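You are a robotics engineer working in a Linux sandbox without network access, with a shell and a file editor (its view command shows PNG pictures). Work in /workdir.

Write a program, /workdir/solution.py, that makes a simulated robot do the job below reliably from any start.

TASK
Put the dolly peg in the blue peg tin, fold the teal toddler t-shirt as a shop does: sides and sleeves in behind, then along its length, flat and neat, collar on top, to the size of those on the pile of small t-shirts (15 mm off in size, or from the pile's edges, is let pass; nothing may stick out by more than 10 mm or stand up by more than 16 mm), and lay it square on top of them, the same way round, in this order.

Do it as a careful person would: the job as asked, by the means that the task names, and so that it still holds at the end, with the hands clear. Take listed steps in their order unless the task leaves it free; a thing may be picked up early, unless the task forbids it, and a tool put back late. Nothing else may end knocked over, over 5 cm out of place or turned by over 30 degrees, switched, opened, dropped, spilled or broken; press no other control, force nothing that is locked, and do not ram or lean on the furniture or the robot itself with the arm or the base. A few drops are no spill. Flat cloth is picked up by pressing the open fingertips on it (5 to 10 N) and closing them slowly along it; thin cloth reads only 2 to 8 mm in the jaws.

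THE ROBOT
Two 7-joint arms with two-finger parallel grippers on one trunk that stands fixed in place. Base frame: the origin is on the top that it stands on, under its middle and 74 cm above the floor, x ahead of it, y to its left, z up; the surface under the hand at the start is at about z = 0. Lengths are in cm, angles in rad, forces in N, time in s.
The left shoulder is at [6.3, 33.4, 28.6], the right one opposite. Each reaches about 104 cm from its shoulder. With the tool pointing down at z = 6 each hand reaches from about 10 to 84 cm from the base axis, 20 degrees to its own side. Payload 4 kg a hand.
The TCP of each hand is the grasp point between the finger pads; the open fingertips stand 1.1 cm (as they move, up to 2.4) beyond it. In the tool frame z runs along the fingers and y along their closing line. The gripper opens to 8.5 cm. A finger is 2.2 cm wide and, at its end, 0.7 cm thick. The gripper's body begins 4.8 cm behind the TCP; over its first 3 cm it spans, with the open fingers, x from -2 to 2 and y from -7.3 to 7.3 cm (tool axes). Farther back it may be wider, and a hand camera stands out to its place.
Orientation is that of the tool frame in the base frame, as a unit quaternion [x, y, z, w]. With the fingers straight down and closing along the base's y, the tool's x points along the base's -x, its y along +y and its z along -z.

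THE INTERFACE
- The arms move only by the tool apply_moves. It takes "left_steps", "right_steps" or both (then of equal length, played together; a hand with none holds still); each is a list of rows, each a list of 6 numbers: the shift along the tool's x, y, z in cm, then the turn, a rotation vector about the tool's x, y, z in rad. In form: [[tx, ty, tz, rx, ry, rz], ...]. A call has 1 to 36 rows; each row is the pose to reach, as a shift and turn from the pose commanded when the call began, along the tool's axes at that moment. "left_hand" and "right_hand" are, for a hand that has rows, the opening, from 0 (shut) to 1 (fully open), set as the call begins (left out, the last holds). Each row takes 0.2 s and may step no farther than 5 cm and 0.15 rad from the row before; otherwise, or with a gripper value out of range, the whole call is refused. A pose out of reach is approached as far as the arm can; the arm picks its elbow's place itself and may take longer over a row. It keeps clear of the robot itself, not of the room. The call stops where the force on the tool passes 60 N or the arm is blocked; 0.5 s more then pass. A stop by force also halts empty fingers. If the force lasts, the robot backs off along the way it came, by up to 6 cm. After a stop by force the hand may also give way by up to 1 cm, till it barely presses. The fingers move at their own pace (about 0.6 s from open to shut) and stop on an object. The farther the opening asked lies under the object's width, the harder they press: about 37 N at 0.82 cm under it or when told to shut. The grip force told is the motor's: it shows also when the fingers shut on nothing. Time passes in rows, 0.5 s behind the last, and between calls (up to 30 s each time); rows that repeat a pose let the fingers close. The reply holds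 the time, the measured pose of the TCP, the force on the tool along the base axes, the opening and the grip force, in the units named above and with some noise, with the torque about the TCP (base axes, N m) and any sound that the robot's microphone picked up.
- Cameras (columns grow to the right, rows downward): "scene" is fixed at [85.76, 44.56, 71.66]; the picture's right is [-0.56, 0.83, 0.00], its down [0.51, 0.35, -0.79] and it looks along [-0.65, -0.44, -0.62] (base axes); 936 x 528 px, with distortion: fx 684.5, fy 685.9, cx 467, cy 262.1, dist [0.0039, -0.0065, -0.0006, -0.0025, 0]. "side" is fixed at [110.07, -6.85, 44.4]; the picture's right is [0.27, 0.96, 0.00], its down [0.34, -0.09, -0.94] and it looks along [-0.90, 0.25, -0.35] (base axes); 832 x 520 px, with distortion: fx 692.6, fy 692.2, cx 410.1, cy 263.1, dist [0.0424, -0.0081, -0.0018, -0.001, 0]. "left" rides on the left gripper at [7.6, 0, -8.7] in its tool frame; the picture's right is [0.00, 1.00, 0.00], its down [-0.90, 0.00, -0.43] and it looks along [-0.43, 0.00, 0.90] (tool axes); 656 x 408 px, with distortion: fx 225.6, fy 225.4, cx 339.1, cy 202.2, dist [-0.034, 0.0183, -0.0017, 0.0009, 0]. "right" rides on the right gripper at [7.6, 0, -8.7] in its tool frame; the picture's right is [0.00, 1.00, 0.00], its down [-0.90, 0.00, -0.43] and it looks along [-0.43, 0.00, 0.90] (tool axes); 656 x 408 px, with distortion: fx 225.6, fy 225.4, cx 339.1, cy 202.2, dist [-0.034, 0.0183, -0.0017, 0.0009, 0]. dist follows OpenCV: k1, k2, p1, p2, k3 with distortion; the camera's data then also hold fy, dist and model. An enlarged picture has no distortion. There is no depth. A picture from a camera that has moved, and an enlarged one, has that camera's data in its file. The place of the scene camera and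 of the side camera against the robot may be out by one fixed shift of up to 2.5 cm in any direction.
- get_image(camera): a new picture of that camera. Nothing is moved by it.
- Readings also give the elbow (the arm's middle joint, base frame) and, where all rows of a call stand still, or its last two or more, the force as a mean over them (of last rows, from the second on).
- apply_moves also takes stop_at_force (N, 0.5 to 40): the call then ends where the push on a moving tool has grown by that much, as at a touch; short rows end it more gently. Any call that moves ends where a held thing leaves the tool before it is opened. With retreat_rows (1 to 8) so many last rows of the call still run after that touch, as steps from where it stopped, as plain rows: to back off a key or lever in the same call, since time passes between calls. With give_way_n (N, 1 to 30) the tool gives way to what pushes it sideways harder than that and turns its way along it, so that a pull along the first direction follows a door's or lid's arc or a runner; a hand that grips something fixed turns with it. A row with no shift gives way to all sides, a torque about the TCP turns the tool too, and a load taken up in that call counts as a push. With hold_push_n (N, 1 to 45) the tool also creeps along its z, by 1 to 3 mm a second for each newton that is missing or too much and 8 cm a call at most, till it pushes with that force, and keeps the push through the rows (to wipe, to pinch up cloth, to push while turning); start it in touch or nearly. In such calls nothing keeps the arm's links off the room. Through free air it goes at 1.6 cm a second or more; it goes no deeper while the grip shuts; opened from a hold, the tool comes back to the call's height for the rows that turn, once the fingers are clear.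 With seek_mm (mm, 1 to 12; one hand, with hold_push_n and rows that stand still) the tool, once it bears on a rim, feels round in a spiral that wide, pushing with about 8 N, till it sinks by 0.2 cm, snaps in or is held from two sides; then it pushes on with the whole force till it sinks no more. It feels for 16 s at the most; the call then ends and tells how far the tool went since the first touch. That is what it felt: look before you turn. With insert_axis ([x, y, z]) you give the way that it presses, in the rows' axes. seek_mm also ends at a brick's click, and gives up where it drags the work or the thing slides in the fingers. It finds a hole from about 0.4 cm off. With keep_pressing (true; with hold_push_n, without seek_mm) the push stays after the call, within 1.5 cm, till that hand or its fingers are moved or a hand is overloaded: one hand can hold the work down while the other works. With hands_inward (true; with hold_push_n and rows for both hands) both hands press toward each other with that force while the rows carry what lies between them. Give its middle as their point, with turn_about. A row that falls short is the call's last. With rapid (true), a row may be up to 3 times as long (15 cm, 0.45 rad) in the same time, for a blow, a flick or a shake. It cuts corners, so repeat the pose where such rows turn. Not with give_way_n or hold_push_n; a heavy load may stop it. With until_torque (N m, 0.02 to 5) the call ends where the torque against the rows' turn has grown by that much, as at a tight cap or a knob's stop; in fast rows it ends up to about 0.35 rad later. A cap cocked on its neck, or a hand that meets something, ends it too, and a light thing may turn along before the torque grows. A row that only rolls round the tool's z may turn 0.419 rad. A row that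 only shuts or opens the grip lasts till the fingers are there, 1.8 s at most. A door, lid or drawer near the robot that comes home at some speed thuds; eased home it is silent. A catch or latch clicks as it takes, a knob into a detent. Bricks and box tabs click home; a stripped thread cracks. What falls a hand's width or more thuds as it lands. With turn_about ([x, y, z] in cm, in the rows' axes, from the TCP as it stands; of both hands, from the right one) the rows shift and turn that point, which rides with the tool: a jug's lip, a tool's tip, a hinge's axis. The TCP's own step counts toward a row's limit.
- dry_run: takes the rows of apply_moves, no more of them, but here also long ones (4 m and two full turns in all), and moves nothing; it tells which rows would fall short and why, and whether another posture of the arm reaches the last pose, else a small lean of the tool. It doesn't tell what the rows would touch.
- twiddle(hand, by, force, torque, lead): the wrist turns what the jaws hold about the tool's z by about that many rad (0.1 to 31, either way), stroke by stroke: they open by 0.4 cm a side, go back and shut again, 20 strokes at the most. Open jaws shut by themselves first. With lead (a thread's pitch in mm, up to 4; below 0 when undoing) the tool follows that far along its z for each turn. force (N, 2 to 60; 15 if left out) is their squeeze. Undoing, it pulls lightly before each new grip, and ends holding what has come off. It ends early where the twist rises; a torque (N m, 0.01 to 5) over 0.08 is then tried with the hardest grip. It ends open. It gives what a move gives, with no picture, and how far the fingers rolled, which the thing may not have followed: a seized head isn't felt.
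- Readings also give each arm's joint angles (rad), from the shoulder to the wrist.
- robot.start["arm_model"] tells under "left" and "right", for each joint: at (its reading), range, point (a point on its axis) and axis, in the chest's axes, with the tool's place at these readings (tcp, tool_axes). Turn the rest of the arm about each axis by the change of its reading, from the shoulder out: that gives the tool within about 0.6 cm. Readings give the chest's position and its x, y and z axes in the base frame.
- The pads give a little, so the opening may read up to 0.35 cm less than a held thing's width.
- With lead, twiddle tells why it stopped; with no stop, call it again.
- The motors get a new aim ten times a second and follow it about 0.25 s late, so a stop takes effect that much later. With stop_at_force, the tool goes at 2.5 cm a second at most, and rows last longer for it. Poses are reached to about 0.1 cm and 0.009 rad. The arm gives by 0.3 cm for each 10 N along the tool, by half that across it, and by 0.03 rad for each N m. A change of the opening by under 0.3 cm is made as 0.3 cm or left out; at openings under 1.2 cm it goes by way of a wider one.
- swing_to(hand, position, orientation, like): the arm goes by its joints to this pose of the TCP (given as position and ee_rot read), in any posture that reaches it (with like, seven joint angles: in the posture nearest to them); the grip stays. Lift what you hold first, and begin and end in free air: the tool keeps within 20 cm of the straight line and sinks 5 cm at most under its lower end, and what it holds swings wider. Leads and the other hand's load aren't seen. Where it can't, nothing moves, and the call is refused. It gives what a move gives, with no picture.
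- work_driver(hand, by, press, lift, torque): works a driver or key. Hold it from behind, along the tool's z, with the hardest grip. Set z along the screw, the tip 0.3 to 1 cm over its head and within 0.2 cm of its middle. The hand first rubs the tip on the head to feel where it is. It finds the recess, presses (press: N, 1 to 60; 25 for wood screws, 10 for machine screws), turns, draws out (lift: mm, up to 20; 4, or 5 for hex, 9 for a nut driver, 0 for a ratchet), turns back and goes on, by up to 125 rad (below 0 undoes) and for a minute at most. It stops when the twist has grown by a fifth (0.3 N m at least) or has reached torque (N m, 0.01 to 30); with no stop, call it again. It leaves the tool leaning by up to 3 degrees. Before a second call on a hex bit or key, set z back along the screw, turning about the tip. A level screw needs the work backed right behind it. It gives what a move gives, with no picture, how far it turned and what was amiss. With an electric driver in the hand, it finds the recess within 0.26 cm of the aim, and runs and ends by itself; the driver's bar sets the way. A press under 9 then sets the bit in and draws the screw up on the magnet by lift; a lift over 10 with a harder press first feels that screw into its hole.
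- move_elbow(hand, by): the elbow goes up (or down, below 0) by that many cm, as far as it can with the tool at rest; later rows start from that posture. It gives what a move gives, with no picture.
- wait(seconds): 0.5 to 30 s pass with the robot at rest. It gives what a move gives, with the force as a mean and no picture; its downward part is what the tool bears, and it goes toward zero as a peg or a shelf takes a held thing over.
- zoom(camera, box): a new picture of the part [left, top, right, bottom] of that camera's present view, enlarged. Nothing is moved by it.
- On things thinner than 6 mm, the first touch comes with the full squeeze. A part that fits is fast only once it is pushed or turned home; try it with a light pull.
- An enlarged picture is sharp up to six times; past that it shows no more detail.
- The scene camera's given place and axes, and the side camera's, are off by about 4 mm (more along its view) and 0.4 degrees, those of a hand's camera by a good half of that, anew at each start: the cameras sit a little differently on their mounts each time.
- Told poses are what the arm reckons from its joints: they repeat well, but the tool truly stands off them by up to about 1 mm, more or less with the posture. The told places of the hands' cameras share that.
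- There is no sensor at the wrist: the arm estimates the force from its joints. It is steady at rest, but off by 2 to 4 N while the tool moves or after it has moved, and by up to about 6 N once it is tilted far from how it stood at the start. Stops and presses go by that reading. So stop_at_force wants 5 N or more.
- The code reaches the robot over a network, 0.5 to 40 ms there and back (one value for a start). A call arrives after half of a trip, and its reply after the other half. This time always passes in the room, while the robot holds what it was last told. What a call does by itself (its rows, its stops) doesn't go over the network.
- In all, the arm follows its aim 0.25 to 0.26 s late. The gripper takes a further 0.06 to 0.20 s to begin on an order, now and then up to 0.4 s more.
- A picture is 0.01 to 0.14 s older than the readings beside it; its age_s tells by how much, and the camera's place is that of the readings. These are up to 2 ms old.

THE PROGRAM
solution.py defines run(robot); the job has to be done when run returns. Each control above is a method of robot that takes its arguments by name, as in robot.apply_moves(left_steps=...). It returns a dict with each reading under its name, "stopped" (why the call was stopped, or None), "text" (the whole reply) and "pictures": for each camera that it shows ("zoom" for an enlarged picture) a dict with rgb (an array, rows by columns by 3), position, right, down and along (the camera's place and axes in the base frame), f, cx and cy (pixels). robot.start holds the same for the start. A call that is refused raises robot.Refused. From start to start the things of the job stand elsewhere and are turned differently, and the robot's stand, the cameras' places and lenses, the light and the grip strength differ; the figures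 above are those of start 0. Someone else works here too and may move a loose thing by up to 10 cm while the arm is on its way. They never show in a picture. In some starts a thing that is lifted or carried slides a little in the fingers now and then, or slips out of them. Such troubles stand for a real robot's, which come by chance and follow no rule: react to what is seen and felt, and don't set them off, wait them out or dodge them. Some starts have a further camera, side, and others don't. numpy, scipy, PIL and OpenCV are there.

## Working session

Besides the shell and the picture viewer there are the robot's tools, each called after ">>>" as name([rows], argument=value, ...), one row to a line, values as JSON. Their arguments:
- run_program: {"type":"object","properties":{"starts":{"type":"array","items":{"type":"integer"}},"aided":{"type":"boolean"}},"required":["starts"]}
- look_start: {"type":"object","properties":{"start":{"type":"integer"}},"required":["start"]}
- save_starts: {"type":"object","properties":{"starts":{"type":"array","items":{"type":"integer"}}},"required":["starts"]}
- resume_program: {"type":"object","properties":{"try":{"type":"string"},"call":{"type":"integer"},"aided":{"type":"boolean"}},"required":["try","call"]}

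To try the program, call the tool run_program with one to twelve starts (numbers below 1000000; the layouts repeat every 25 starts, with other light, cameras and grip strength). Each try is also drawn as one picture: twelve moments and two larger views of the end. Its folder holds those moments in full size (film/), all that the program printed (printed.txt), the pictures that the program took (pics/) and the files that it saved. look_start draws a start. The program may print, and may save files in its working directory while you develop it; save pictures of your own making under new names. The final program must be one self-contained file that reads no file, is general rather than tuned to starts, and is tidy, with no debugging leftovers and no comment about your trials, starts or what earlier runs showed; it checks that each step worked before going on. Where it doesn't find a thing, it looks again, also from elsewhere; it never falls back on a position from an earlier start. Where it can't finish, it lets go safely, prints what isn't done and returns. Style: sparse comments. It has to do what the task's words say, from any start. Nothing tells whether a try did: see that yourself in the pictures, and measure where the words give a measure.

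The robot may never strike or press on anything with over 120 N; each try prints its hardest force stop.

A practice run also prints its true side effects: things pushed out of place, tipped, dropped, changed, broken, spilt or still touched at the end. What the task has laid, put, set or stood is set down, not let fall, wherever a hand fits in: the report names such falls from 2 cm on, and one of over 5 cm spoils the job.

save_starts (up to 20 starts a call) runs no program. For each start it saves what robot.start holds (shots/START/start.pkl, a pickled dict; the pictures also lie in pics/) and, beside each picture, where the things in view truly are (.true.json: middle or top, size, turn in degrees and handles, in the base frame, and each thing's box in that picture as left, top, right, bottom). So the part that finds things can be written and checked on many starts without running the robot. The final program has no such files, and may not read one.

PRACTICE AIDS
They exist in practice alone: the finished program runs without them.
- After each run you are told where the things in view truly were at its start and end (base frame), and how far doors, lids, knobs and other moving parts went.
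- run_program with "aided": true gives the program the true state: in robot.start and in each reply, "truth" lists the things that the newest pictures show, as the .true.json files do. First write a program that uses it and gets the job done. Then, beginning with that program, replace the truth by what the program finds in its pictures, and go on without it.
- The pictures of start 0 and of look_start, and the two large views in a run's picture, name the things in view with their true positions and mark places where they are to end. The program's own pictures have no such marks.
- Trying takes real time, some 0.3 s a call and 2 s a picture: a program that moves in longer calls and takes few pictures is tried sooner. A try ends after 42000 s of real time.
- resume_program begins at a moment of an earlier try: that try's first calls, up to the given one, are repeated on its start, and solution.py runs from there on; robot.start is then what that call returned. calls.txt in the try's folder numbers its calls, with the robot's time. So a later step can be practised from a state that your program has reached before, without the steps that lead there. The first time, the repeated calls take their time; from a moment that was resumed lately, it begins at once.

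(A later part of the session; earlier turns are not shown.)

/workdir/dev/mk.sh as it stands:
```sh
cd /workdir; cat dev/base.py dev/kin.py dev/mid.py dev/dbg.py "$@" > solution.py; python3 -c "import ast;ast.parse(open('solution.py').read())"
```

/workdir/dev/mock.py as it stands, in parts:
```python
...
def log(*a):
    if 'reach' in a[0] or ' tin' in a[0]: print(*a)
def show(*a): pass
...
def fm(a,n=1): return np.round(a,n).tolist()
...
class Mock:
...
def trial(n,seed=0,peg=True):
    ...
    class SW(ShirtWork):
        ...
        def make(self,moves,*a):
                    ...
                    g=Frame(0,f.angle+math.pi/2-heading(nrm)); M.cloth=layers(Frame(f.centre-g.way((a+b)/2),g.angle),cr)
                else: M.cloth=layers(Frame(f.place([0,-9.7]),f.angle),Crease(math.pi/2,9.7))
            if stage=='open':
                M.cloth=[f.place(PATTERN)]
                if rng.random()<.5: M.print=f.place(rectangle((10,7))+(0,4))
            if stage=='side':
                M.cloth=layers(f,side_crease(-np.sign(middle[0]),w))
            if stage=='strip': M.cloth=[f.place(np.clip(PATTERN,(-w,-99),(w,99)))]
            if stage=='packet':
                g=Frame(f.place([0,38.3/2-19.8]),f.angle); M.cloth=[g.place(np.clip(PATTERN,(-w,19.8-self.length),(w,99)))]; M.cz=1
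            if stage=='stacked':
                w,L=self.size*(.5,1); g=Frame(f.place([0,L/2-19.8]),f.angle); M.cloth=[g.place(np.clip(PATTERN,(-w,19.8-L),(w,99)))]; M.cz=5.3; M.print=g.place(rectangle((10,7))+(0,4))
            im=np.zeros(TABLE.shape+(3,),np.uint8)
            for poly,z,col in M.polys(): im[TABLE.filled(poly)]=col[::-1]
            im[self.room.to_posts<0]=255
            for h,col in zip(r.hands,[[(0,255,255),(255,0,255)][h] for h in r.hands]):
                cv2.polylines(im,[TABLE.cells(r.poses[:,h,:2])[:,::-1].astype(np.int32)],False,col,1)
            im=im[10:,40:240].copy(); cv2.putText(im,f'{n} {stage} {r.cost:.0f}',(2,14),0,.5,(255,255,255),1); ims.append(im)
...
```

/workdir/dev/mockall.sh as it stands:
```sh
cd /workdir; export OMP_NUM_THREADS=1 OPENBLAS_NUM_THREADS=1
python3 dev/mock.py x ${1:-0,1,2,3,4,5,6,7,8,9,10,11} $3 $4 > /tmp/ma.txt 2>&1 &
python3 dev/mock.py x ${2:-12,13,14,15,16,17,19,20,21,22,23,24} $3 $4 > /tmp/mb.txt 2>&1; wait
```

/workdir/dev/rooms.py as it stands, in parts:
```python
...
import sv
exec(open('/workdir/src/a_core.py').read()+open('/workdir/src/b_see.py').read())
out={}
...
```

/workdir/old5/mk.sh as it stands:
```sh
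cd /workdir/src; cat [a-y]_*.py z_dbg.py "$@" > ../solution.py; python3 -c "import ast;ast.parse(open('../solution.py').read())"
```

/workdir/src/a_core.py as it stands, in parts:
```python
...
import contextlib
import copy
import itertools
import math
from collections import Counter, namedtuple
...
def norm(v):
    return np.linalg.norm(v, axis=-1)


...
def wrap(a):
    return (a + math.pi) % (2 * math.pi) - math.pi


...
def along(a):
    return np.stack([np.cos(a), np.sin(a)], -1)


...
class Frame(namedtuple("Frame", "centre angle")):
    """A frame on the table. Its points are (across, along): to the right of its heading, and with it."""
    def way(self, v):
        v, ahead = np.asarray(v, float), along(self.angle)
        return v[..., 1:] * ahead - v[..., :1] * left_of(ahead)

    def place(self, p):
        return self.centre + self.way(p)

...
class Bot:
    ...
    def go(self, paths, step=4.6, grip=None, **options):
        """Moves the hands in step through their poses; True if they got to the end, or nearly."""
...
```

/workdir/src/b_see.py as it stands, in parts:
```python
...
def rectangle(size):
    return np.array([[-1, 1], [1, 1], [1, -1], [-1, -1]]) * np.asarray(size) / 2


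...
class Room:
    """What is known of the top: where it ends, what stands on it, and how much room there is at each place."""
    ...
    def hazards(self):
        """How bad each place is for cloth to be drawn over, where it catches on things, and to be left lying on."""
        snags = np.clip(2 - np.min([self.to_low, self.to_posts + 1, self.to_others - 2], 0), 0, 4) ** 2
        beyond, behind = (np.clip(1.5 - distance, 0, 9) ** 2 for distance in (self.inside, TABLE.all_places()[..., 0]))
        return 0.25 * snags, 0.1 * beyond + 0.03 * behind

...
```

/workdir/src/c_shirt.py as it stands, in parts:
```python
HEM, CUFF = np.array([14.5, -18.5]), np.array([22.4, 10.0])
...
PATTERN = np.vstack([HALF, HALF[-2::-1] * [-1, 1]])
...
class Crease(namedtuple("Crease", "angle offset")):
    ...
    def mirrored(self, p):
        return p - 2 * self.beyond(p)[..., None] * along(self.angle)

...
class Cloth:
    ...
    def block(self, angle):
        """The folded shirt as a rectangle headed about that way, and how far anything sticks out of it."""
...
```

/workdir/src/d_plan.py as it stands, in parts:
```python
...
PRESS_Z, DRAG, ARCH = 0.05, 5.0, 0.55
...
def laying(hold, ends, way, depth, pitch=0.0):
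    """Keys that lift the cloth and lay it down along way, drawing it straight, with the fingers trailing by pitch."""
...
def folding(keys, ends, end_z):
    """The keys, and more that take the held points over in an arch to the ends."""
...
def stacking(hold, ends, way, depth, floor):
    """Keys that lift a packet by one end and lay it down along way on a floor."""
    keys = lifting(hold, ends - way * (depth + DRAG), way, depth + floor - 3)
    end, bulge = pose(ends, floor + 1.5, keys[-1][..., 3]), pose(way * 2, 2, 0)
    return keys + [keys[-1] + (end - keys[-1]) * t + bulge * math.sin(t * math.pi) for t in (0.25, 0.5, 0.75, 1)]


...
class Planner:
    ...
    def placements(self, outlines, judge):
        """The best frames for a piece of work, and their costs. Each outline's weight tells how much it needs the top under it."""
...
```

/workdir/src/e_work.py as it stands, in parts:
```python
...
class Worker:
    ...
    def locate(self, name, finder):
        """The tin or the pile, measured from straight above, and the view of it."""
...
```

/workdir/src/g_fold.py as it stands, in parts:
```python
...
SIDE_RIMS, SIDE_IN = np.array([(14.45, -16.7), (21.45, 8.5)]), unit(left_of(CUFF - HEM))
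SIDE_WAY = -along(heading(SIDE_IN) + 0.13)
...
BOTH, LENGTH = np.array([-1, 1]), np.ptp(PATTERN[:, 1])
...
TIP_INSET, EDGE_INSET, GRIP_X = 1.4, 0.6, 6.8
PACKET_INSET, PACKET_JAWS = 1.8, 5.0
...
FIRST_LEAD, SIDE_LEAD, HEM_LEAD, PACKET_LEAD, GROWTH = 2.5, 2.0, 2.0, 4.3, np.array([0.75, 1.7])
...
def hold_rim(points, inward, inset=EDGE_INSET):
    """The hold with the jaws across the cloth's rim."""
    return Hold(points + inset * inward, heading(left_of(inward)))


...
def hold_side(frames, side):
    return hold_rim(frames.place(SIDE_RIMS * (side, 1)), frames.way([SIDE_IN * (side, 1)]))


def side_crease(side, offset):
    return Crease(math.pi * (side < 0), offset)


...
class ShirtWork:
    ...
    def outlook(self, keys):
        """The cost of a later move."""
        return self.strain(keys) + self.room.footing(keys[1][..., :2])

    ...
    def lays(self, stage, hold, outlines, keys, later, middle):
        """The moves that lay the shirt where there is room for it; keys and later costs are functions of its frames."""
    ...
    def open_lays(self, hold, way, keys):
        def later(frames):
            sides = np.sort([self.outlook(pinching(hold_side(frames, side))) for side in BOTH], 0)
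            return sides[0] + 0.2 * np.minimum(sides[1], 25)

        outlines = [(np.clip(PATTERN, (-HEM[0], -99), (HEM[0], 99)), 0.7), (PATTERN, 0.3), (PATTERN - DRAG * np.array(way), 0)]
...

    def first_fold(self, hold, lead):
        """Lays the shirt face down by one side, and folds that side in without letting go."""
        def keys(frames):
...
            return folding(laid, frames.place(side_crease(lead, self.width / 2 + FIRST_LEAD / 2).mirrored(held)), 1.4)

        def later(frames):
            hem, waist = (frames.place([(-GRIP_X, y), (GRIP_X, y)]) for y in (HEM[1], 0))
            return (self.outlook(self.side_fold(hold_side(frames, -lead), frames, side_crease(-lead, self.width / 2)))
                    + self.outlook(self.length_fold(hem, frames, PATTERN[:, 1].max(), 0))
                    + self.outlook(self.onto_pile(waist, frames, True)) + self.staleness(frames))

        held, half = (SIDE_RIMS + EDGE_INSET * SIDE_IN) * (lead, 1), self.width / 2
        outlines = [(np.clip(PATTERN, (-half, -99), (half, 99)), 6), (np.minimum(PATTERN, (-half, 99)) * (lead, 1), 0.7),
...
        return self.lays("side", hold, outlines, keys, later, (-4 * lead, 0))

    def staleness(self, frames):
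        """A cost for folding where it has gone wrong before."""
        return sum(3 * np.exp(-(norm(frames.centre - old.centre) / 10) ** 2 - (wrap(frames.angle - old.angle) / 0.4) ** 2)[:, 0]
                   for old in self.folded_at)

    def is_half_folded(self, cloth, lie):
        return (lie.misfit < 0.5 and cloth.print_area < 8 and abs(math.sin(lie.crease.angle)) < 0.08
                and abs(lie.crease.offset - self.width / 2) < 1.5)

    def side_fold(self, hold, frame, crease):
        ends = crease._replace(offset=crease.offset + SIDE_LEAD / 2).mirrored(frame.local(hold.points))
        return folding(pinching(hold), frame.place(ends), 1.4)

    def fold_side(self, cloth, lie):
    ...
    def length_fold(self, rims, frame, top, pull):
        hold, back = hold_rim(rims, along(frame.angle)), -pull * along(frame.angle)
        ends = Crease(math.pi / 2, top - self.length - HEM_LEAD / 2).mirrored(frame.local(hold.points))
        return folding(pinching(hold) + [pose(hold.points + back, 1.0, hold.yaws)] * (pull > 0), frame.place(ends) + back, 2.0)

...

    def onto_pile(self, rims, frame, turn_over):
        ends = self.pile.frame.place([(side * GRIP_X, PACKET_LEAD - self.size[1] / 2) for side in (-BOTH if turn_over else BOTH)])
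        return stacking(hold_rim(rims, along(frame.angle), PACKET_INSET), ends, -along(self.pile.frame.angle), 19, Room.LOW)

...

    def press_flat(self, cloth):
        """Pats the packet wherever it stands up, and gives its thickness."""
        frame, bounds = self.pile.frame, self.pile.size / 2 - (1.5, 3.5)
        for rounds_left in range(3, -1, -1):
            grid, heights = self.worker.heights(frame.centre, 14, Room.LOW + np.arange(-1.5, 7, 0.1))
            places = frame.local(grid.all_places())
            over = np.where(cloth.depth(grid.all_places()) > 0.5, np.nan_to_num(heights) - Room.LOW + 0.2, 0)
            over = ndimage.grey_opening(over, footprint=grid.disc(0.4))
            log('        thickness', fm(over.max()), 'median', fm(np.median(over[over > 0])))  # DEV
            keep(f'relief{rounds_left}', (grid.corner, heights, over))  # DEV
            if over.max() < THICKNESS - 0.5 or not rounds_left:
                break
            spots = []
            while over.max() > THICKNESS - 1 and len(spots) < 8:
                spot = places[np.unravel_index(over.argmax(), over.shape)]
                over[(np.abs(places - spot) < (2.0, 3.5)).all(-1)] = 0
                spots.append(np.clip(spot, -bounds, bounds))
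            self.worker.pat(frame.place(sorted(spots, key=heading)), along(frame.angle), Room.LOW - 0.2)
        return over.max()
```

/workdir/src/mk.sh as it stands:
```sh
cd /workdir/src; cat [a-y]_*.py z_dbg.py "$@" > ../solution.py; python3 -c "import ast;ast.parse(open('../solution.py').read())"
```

View /workdir/v/s.jpg

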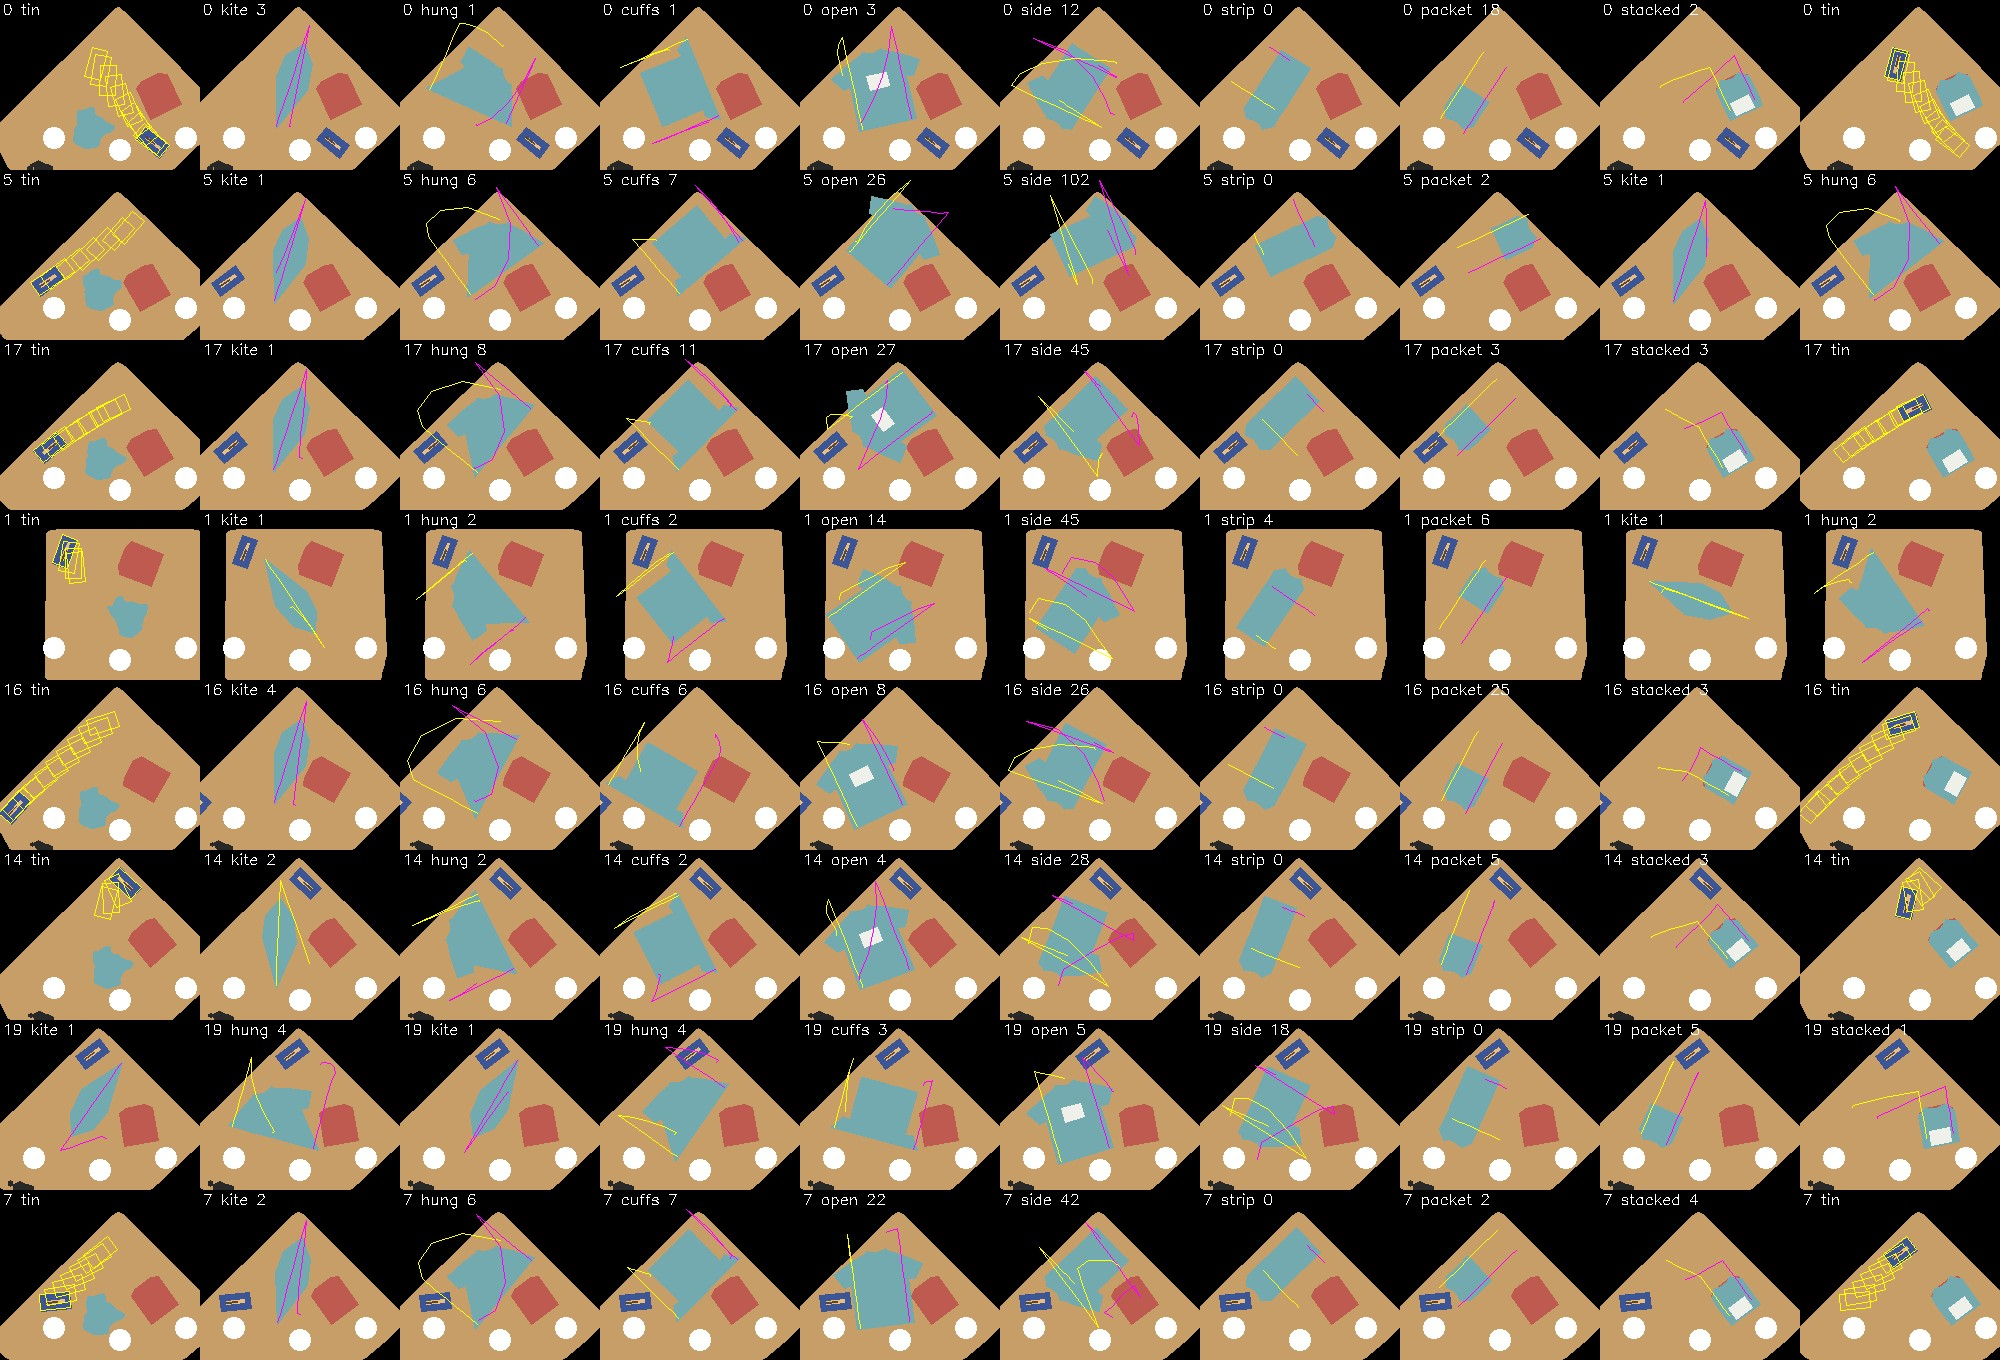

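```bash
cd /workdir; cat > dev/sub.py <<'E'
def sub(f,a,b,n=1):
    s=open('/workdir/src/'+f).read(); assert s.count(a)>=1,(f,a); assert n==0 or s.count(a)==n,(f,a,s.count(a)); open('/workdir/src/'+f,'w').write(s.replace(a,b))
E
python3 - <<'E'
exec(open('dev/sub.py').read())
sub('b_see.py','np.clip(2 - np.min([self.to_low, self.to_posts + 1, self.to_others - 2], 0), 0, 4) ** 2','np.clip(2.5 - np.min([self.to_low, self.to_posts + 1, self.to_others - 2], 0), 0, 4.5) ** 2')
sub('b_see.py','return 0.25 * snags','return 0.3 * snags')
sub('a_core.py','import copy\n','import copy\nimport functools\n')
s=open('src/g_fold.py').read()
a=s.index('    def first_fold('); b=s.index('    def is_half_folded')
s=s[:a]+'''    def first_fold(self, hold, lead):
        """Lays the shirt face down by one side, and folds that side in without letting go."""
        def keys(frames):
            laid = laying(hold, frames.place(held), frames.way([SIDE_WAY * (lead, 1)]), 41)
            return folding(laid, frames.place(side_crease(lead, self.width / 2 + FIRST_LEAD / 2).mirrored(held)), 1.4)

        held, (outlines, later) = (SIDE_RIMS + EDGE_INSET * SIDE_IN) * (lead, 1), self.folding_needs(lead)
        return self.lays("side", hold, outlines, keys, later, (-4 * lead, 0))

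    def folding_needs(self, lead):
        """The outlines that need room for folding, and the cost of the later moves; it is higher where folding has gone wrong."""
        def later(frames):
            hem, waist = (frames.place([(-GRIP_X, y), (GRIP_X, y)]) for y in (HEM[1], 0))
            near = [(norm(frames.centre - old.centre) / 10) ** 2 + (wrap(frames.angle - old.angle) / 0.4) ** 2 for old in self.folded_at]
            return (self.outlook(self.side_fold(hold_side(frames, -lead), frames, side_crease(-lead, half)))
                    + self.outlook(self.length_fold(hem, frames, PATTERN[:, 1].max(), 0))
                    + self.outlook(self.onto_pile(waist, frames, True)) + sum(3 * np.exp(-gap[:, 0]) for gap in near))

        half = self.width / 2
        return [(np.clip(PATTERN, (-half, -99), (half, 99)), 6), (np.minimum(PATTERN, (-half, 99)) * (lead, 1), 0.7),
                (np.maximum(PATTERN, (half, -99)) * (lead, 1), 0.3), (PATTERN - (DRAG * lead, 0), 0.03)], later

    @functools.cached_property
    def best_heading(self):
        """How the shirt is best headed for folding."""
        frames, costs = min((self.planner.placements(*self.folding_needs(lead)) for lead in BOTH), key=lambda found: found[1][0])
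        log('        berth', fm(frames.centre[0, 0]), fm(np.degrees(frames.angle[0, 0]) % 360), fm(costs[0]))  # DEV
        return frames.angle[0, 0]

'''+s[b:]
open('src/g_fold.py','w').write(s)
sub('g_fold.py','''            return sides[0] + 0.2 * np.minimum(sides[1], 25)
''','''            crossing = np.maximum(0, -np.sin(frames.angle[:, 0]) * math.sin(self.best_heading) - 0.1)
            return sides[0] + 0.2 * np.minimum(sides[1], 25) + 60 * crossing
''')
s=open('src/g_fold.py').read()
a=s.index('    def onto_pile('); b=s.index('    def press_flat')
s=s[:a]+'''    def carrying(self, hold, frames, turn_over, floor):
        ends = frames.place([(side * GRIP_X, PACKET_LEAD - self.size[1] / 2) for side in (-BOTH if turn_over else BOTH)])
        return stacking(hold, ends, -along(frames.angle), 19, floor)

    def onto_pile(self, rims, frame, turn_over):
        return self.carrying(hold_rim(rims, along(frame.angle), PACKET_INSET), self.pile.frame, turn_over, Room.LOW)

    def stack(self, cloth, block):
        """Takes the packet by its fold, so that both halves are held, and lays it collar up on the pile."""
        stage, self.stage = self.stage, "heap"
        with contextlib.suppress(Trouble):
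            if stage == "packet":
                self.pile = self.worker.locate("pile", find_pile)[0]
            rims, turn_over = self.foot(cloth, block), cloth.print_area < 20
            moves = self.moves("stacked", self.onto_pile(rims, block.frame, turn_over), self.pile.frame, (0, 0))
            self.stage = stage
            if not (self.make(moves, PACKET_JAWS) or turn_over and self.make(self.turn_packet(rims, block.frame), PACKET_JAWS)):
                self.stage = "heap"

    def turn_packet(self, rims, frame):
        """Lays the packet collar up at a place from which the hands can get it onto the pile."""
        hold, outline, foot = hold_rim(rims, along(frame.angle), PACKET_INSET), rectangle(self.size), np.c_[BOTH * GRIP_X, [-self.size[1] / 2] * 2]
        return self.lays("packet", hold, [(outline, 6), (outline + (0, DRAG), 1)], lambda f: self.carrying(hold, f, True, 0.2),
                         lambda f: self.outlook(self.onto_pile(f.place(foot), f, False)), (0, 0))

'''+s[b:]
open('src/g_fold.py','w').write(s)
s=open('dev/mock.py').read()
s=s.replace("if 'reach' in a[0] or ' tin' in a[0]","if 'reach' in a[0] or ' tin' in a[0] or 'berth' in a[0]")
s=s.replace("""            if stage=='packet':
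""","""            if stage=='packet' and tuple(middle)==(0,0):
                w,L=self.size*(.5,1); g=Frame(f.place([0,L/2-19.8]),f.angle); M.cloth=[g.place(np.clip(PATTERN,(-w,19.8-L),(w,99)))]; M.cz=1; M.print=g.place(rectangle((10,7))+(0,4))
            elif stage=='packet':
""")
open('dev/mock.py','w').write(s)
E
time sh dev/mockall.sh 5,1,4,6,8 15,20,23,11,13 nopeg; cat /tmp/ma.txt /tmp/mb.txt | grep -v "tin \|kite\|hung \|cuffs " | cut -c1-150
```

```text
layout 5
        berth [36.6, 11.5] 131.0 40.8
  open      1.2 (ground 21 own 1 later 7) at [37.  6.]  122 hands (1, 0) pinch lean [0.01 0.01] max [0.29 0.25] end [0.25 0.23] 23.4s
  side      3.0 (ground 36 own 4 later 4) at [37. 11.]  130 hands (1, 0) pinch lean [0.01 0.01] max [0.7 0.7] end [0.7 0.7] 24.4s
  strip     0.1  at [37. 11.]  130 hands (1, 0) pinch lean [0. 0.] max [0.67 0.7 ] end [0.67 0.7 ] 0.7s
  packet    2.6  at [36. 12.]  130 hands (1, 0) pinch lean [0.13 0.12] max [0.31 0.76] end [0.26 0.74] 0.5s
  stacked   3.2  at [ 17. -13.]   31 hands (1, 0) pinch lean [0.13 0.11] max [0.34 0.71] end [0.34 0.7 ] 0.6s
5 done calls 225 sim 338 cpu 80
layout 1
        berth [20.2, 10.6] 298.6 8.1
  open      7.4 (ground 2 own 6 later 2) at [29. 13.]  211 hands (1, 0) pinch lean [0.03 0.39] max [0.36 0.45] end [0.22 0.25] 22.5s
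  side      8.1 (ground 4 own 7 later 4) at [21. 10.]  298 hands (0, 1) pinch lean [0.02 0.47] max [0.82 0.7 ] end [0.82 0.7 ] 24.6s
  strip    21.7  at [21. 10.]  298 hands (0, 1) pinch lean [0.51 0.03] max [0.84 0.53] end [0.72 0.5 ] 0.6s
  packet    3.3  at [21.  9.]  298 hands (0, 1) pinch lean [0.48 0.16] max [0.6  0.78] end [0.54 0.78] 0.4s
  stacked   2.5  at [ 48. -10.]   69 hands (1, 0) pinch lean [0.03 0.02] max [0.13 0.16] end [0.03 0.03] 0.6s
1 done calls 232 sim 318 cpu 83
layout 4
        berth [25.0, 16.6] 37.5 15.0
  open      2.0 (ground 3 own 1 later 5) at [26. 14.]   41 hands (0, 1) pinch lean [0.02 0.01] max [0.4  0.61] end [0.18 0.17] 20.6s
  side      3.2 (ground 6 own 1 later 10) at [28. 17.]  189 hands (1, 0) pinch lean [0.01 0.  ] max [0.7 0.7] end [0.7 0.7] 25.0s
  strip     0.8  at [28. 17.]  189 hands (0, 1) pinch lean [0. 0.] max [0.66 0.6 ] end [0.66 0.56] 0.6s
  packet    8.8  at [27. 17.]  189 hands (1, 0) pinch lean [0.01 0.  ] max [0.45 0.46] end [0.38 0.43] 0.4s
  stacked: NO ROUTE
      best 1.1 cross key 12 of 13 [[37.0, -19.2, 10.3, 3.5, 0.2, -0.6], [50.3, -16.3, 10.3, 6.3, -0.1, -0.0]]
      best 1.1 cross key 11 of 13 [[37.0, -19.2, 5.8, 3.4, 0.1, 0.1], [50.3, -16.3, 5.8, 3.4, -0.1, -0.1]]
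  packet    2.6 (ground 2 own 2 later 0) at [39. 14.]   75 hands (1, 0) pinch lean [0.15 0.22] max [0.33 0.62] end [0.02 0.61] 6.4s
  stacked   0.2  at [ 42. -12.]  102 hands (1, 0) pinch lean [0.02 0.02] max [0.13 0.07] end [0.12 0.02] 0.5s
4 done calls 248 sim 357 cpu 84
layout 6
        berth [29.0, 16.7] 196.2 6.3
  open      1.9 (ground 3 own 1 later 8) at [27. 13.]   39 hands (0, 1) pinch lean [0.03 0.01] max [0.37 0.58] end [0.19 0.15] 20.5s
  side      1.2 (ground 6 own 0 later 3) at [27. 15.]   37 hands (1, 0) pinch lean [0.01 0.01] max [0.7 0.7] end [0.7 0.7] 23.0s
  strip     0.9  at [28. 15.]   37 hands (1, 0) pinch lean [0. 0.] max [0.69 0.72] end [0.69 0.7 ] 0.6s
  packet    3.5  at [28. 16.]   37 hands (0, 1) pinch lean [0.07 0.27] max [0.7 0.3] end [0.7  0.16] 0.4s
  stacked   1.7  at [ 46. -13.]   75 hands (0, 1) pinch lean [0.1  0.32] max [0.28 0.33] end [0.09 0.24] 0.6s
6 done calls 227 sim 314 cpu 77
layout 8
        berth [24.1, 14.1] 316.6 9.2
  open      7.6 (ground 3 own 6 later 1) at [30. 13.]  209 hands (0, 1) pinch lean [0.07 0.  ] max [0.47 0.31] end [0.25 0.2 ] 20.4s
  side      4.3 (ground 12 own 4 later 3) at [29. 17.]  206 hands (0, 1) pinch lean [0.01 0.38] max [0.7 0.7] end [0.7 0.7] 22.8s
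  strip     1.0  at [29. 17.]  207 hands (0, 1) pinch lean [0. 0.] max [0.64 0.6 ] end [0.64 0.6 ] 0.7s
  packet    5.6  at [29. 16.]  207 hands (1, 0) pinch lean [0.01 0.  ] max [0.51 0.37] end [0.47 0.32] 0.4s
  stacked   2.2  at [49. -8.]   94 hands (1, 0) pinch lean [0.34 0.16] max [0.34 0.31] end [0.09 0.17] 0.5s
8 done calls 223 sim 294 cpu 76
layout 15
        berth [32.9, 9.4] 32.0 2.7
  open      1.9 (ground 1 own 1 later 0) at [28. 10.]   37 hands (0, 1) pinch lean [0.01 0.01] max [0.29 0.53] end [0.15 0.09] 22.7s
  side      2.2 (ground 1 own 1 later 2) at [31. 13.]  194 hands (1, 0) pinch lean [0.02 0.  ] max [0.7 0.7] end [0.7 0.7] 23.4s
  strip     0.4  at [31. 13.]  194 hands (0, 1) pinch lean [0. 0.] max [0.67 0.63] end [0.67 0.63] 0.7s
  packet    5.0  at [30. 13.]  194 hands (1, 0) pinch lean [0.01 0.  ] max [0.36 0.25] end [0.3  0.23] 0.4s
  stacked   1.3  at [ 46. -17.]   89 hands (1, 0) pinch lean [0.24 0.04] max [0.25 0.26] end [0.11 0.16] 0.6s
15 done calls 222 sim 310 cpu 79
layout 20
        berth [32.1, 19.3] 186.6 14.5
  open      1.8 (ground 5 own 1 later 5) at [45. 17.]    7 hands (1, 0) pinch lean [0.01 0.  ] max [0.7  0.36] end [0.26 0.18] 23.0s
  side      2.9 (ground 9 own 1 later 5) at [31. 19.]  187 hands (1, 0) pinch lean [0.02 0.07] max [0.7 0.7] end [0.7 0.7] 24.8s
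  strip     2.1  at [31. 19.]  187 hands (1, 0) pinch lean [0. 0.] max [0.48 0.84] end [0.48 0.82] 0.7s
  packet    7.5  at [30. 19.]  187 hands (1, 0) pinch lean [0.01 0.  ] max [0.48 0.61] end [0.43 0.56] 0.4s
  stacked   2.1  at [ 42. -13.]   92 hands (1, 0) pinch lean [0.32 0.14] max [0.32 0.29] end [0.12 0.15] 0.6s
20 done calls 221 sim 336 cpu 81
layout 23
        berth [31.9, 11.6] 199.8 3.3
  open      1.9 (ground 4 own 1 later 3) at [22. 12.]  315 hands (0, 1) pinch lean [0.01 0.  ] max [0.48 0.24] end [0.48 0.24] 21.2s
  side      8.2 (ground 2 own 9 later 2) at [30. 15.]  203 hands (0, 1) pinch lean [0.25 0.01] max [0.7 0.7] end [0.7 0.7] 23.7s
  strip     0.7  at [30. 15.]  203 hands (0, 1) pinch lean [0. 0.] max [0.66 0.64] end [0.66 0.64] 0.7s
  packet    5.1  at [30. 14.]  203 hands (1, 0) pinch lean [0.01 0.  ] max [0.49 0.31] end [0.46 0.26] 0.4s
  stacked   1.6  at [ 49. -14.]   92 hands (1, 0) pinch lean [0.29 0.09] max [0.29 0.28] end [0.1  0.16] 0.5s
23 done calls 220 sim 306 cpu 77
layout 11
        berth [31.2, -9.7] 358.2 4.7
  open      0.8 (ground 1 own 0 later 0) at [32. -9.]   51 hands (0, 1) pinch lean [0.   0.01] max [0.24 0.36] end [0.22 0.21] 21.2s
  side      5.0 (ground 2 own 3 later 5) at [ 30. -14.]   -2 hands (1, 0) pinch lean [0.16 0.02] max [0.7 0.7] end [0.7 0.7] 22.3s
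  strip     0.4  at [ 30. -14.]   -2 hands (0, 1) pinch lean [0. 0.] max [0.76 0.68] end [0.72 0.68] 0.7s
  packet    3.3  at [ 31. -14.]   -2 hands (0, 1) pinch lean [0.32 0.38] max [0.54 0.7 ] end [0.52 0.7 ] 0.4s
  stacked   3.0  at [ 23. -44.]   68 hands (0, 1) pinch lean [0.01 0.01] max [0.59 0.73] end [0.56 0.27] 0.6s
11 done calls 222 sim 334 cpu 75
layout 13
        berth [28.9, 1.4] 295.6 1.6
  open      1.7 (ground 0 own 0 later 0) at [30. -1.]  298 hands (0, 1) pinch lean [0.   0.01] max [0.53 0.33] end [0.22 0.25] 20.6s
  side      5.2 (ground 1 own 4 later 1) at [24.  1.]  293 hands (0, 1) pinch lean [0.03 0.31] max [0.7 0.7] end [0.7 0.7] 22.0s
  strip     0.9  at [24.  0.]  294 hands (0, 1) pinch lean [0.01 0.  ] max [0.69 0.52] end [0.69 0.51] 0.7s
  packet    1.5  at [24. -0.]  294 hands (0, 1) pinch lean [0.19 0.05] max [0.46 0.76] end [0.41 0.76] 0.4s
  stacked   0.4  at [50. 20.]  103 hands (0, 1) pinch lean [0.01 0.  ] max [0.06 0.36] end [0.04 0.06] 0.6s
13 done calls 169 sim 253 cpu 70
real	6m39.564s
user	12m41.255s
sys	0m10.385s
```

```bash
cd /workdir; echo 'LIMIT=(26,5400)' > src/v2.txt; sh src/mk.sh e9.py v2.txt
```

```text
(no output)
```

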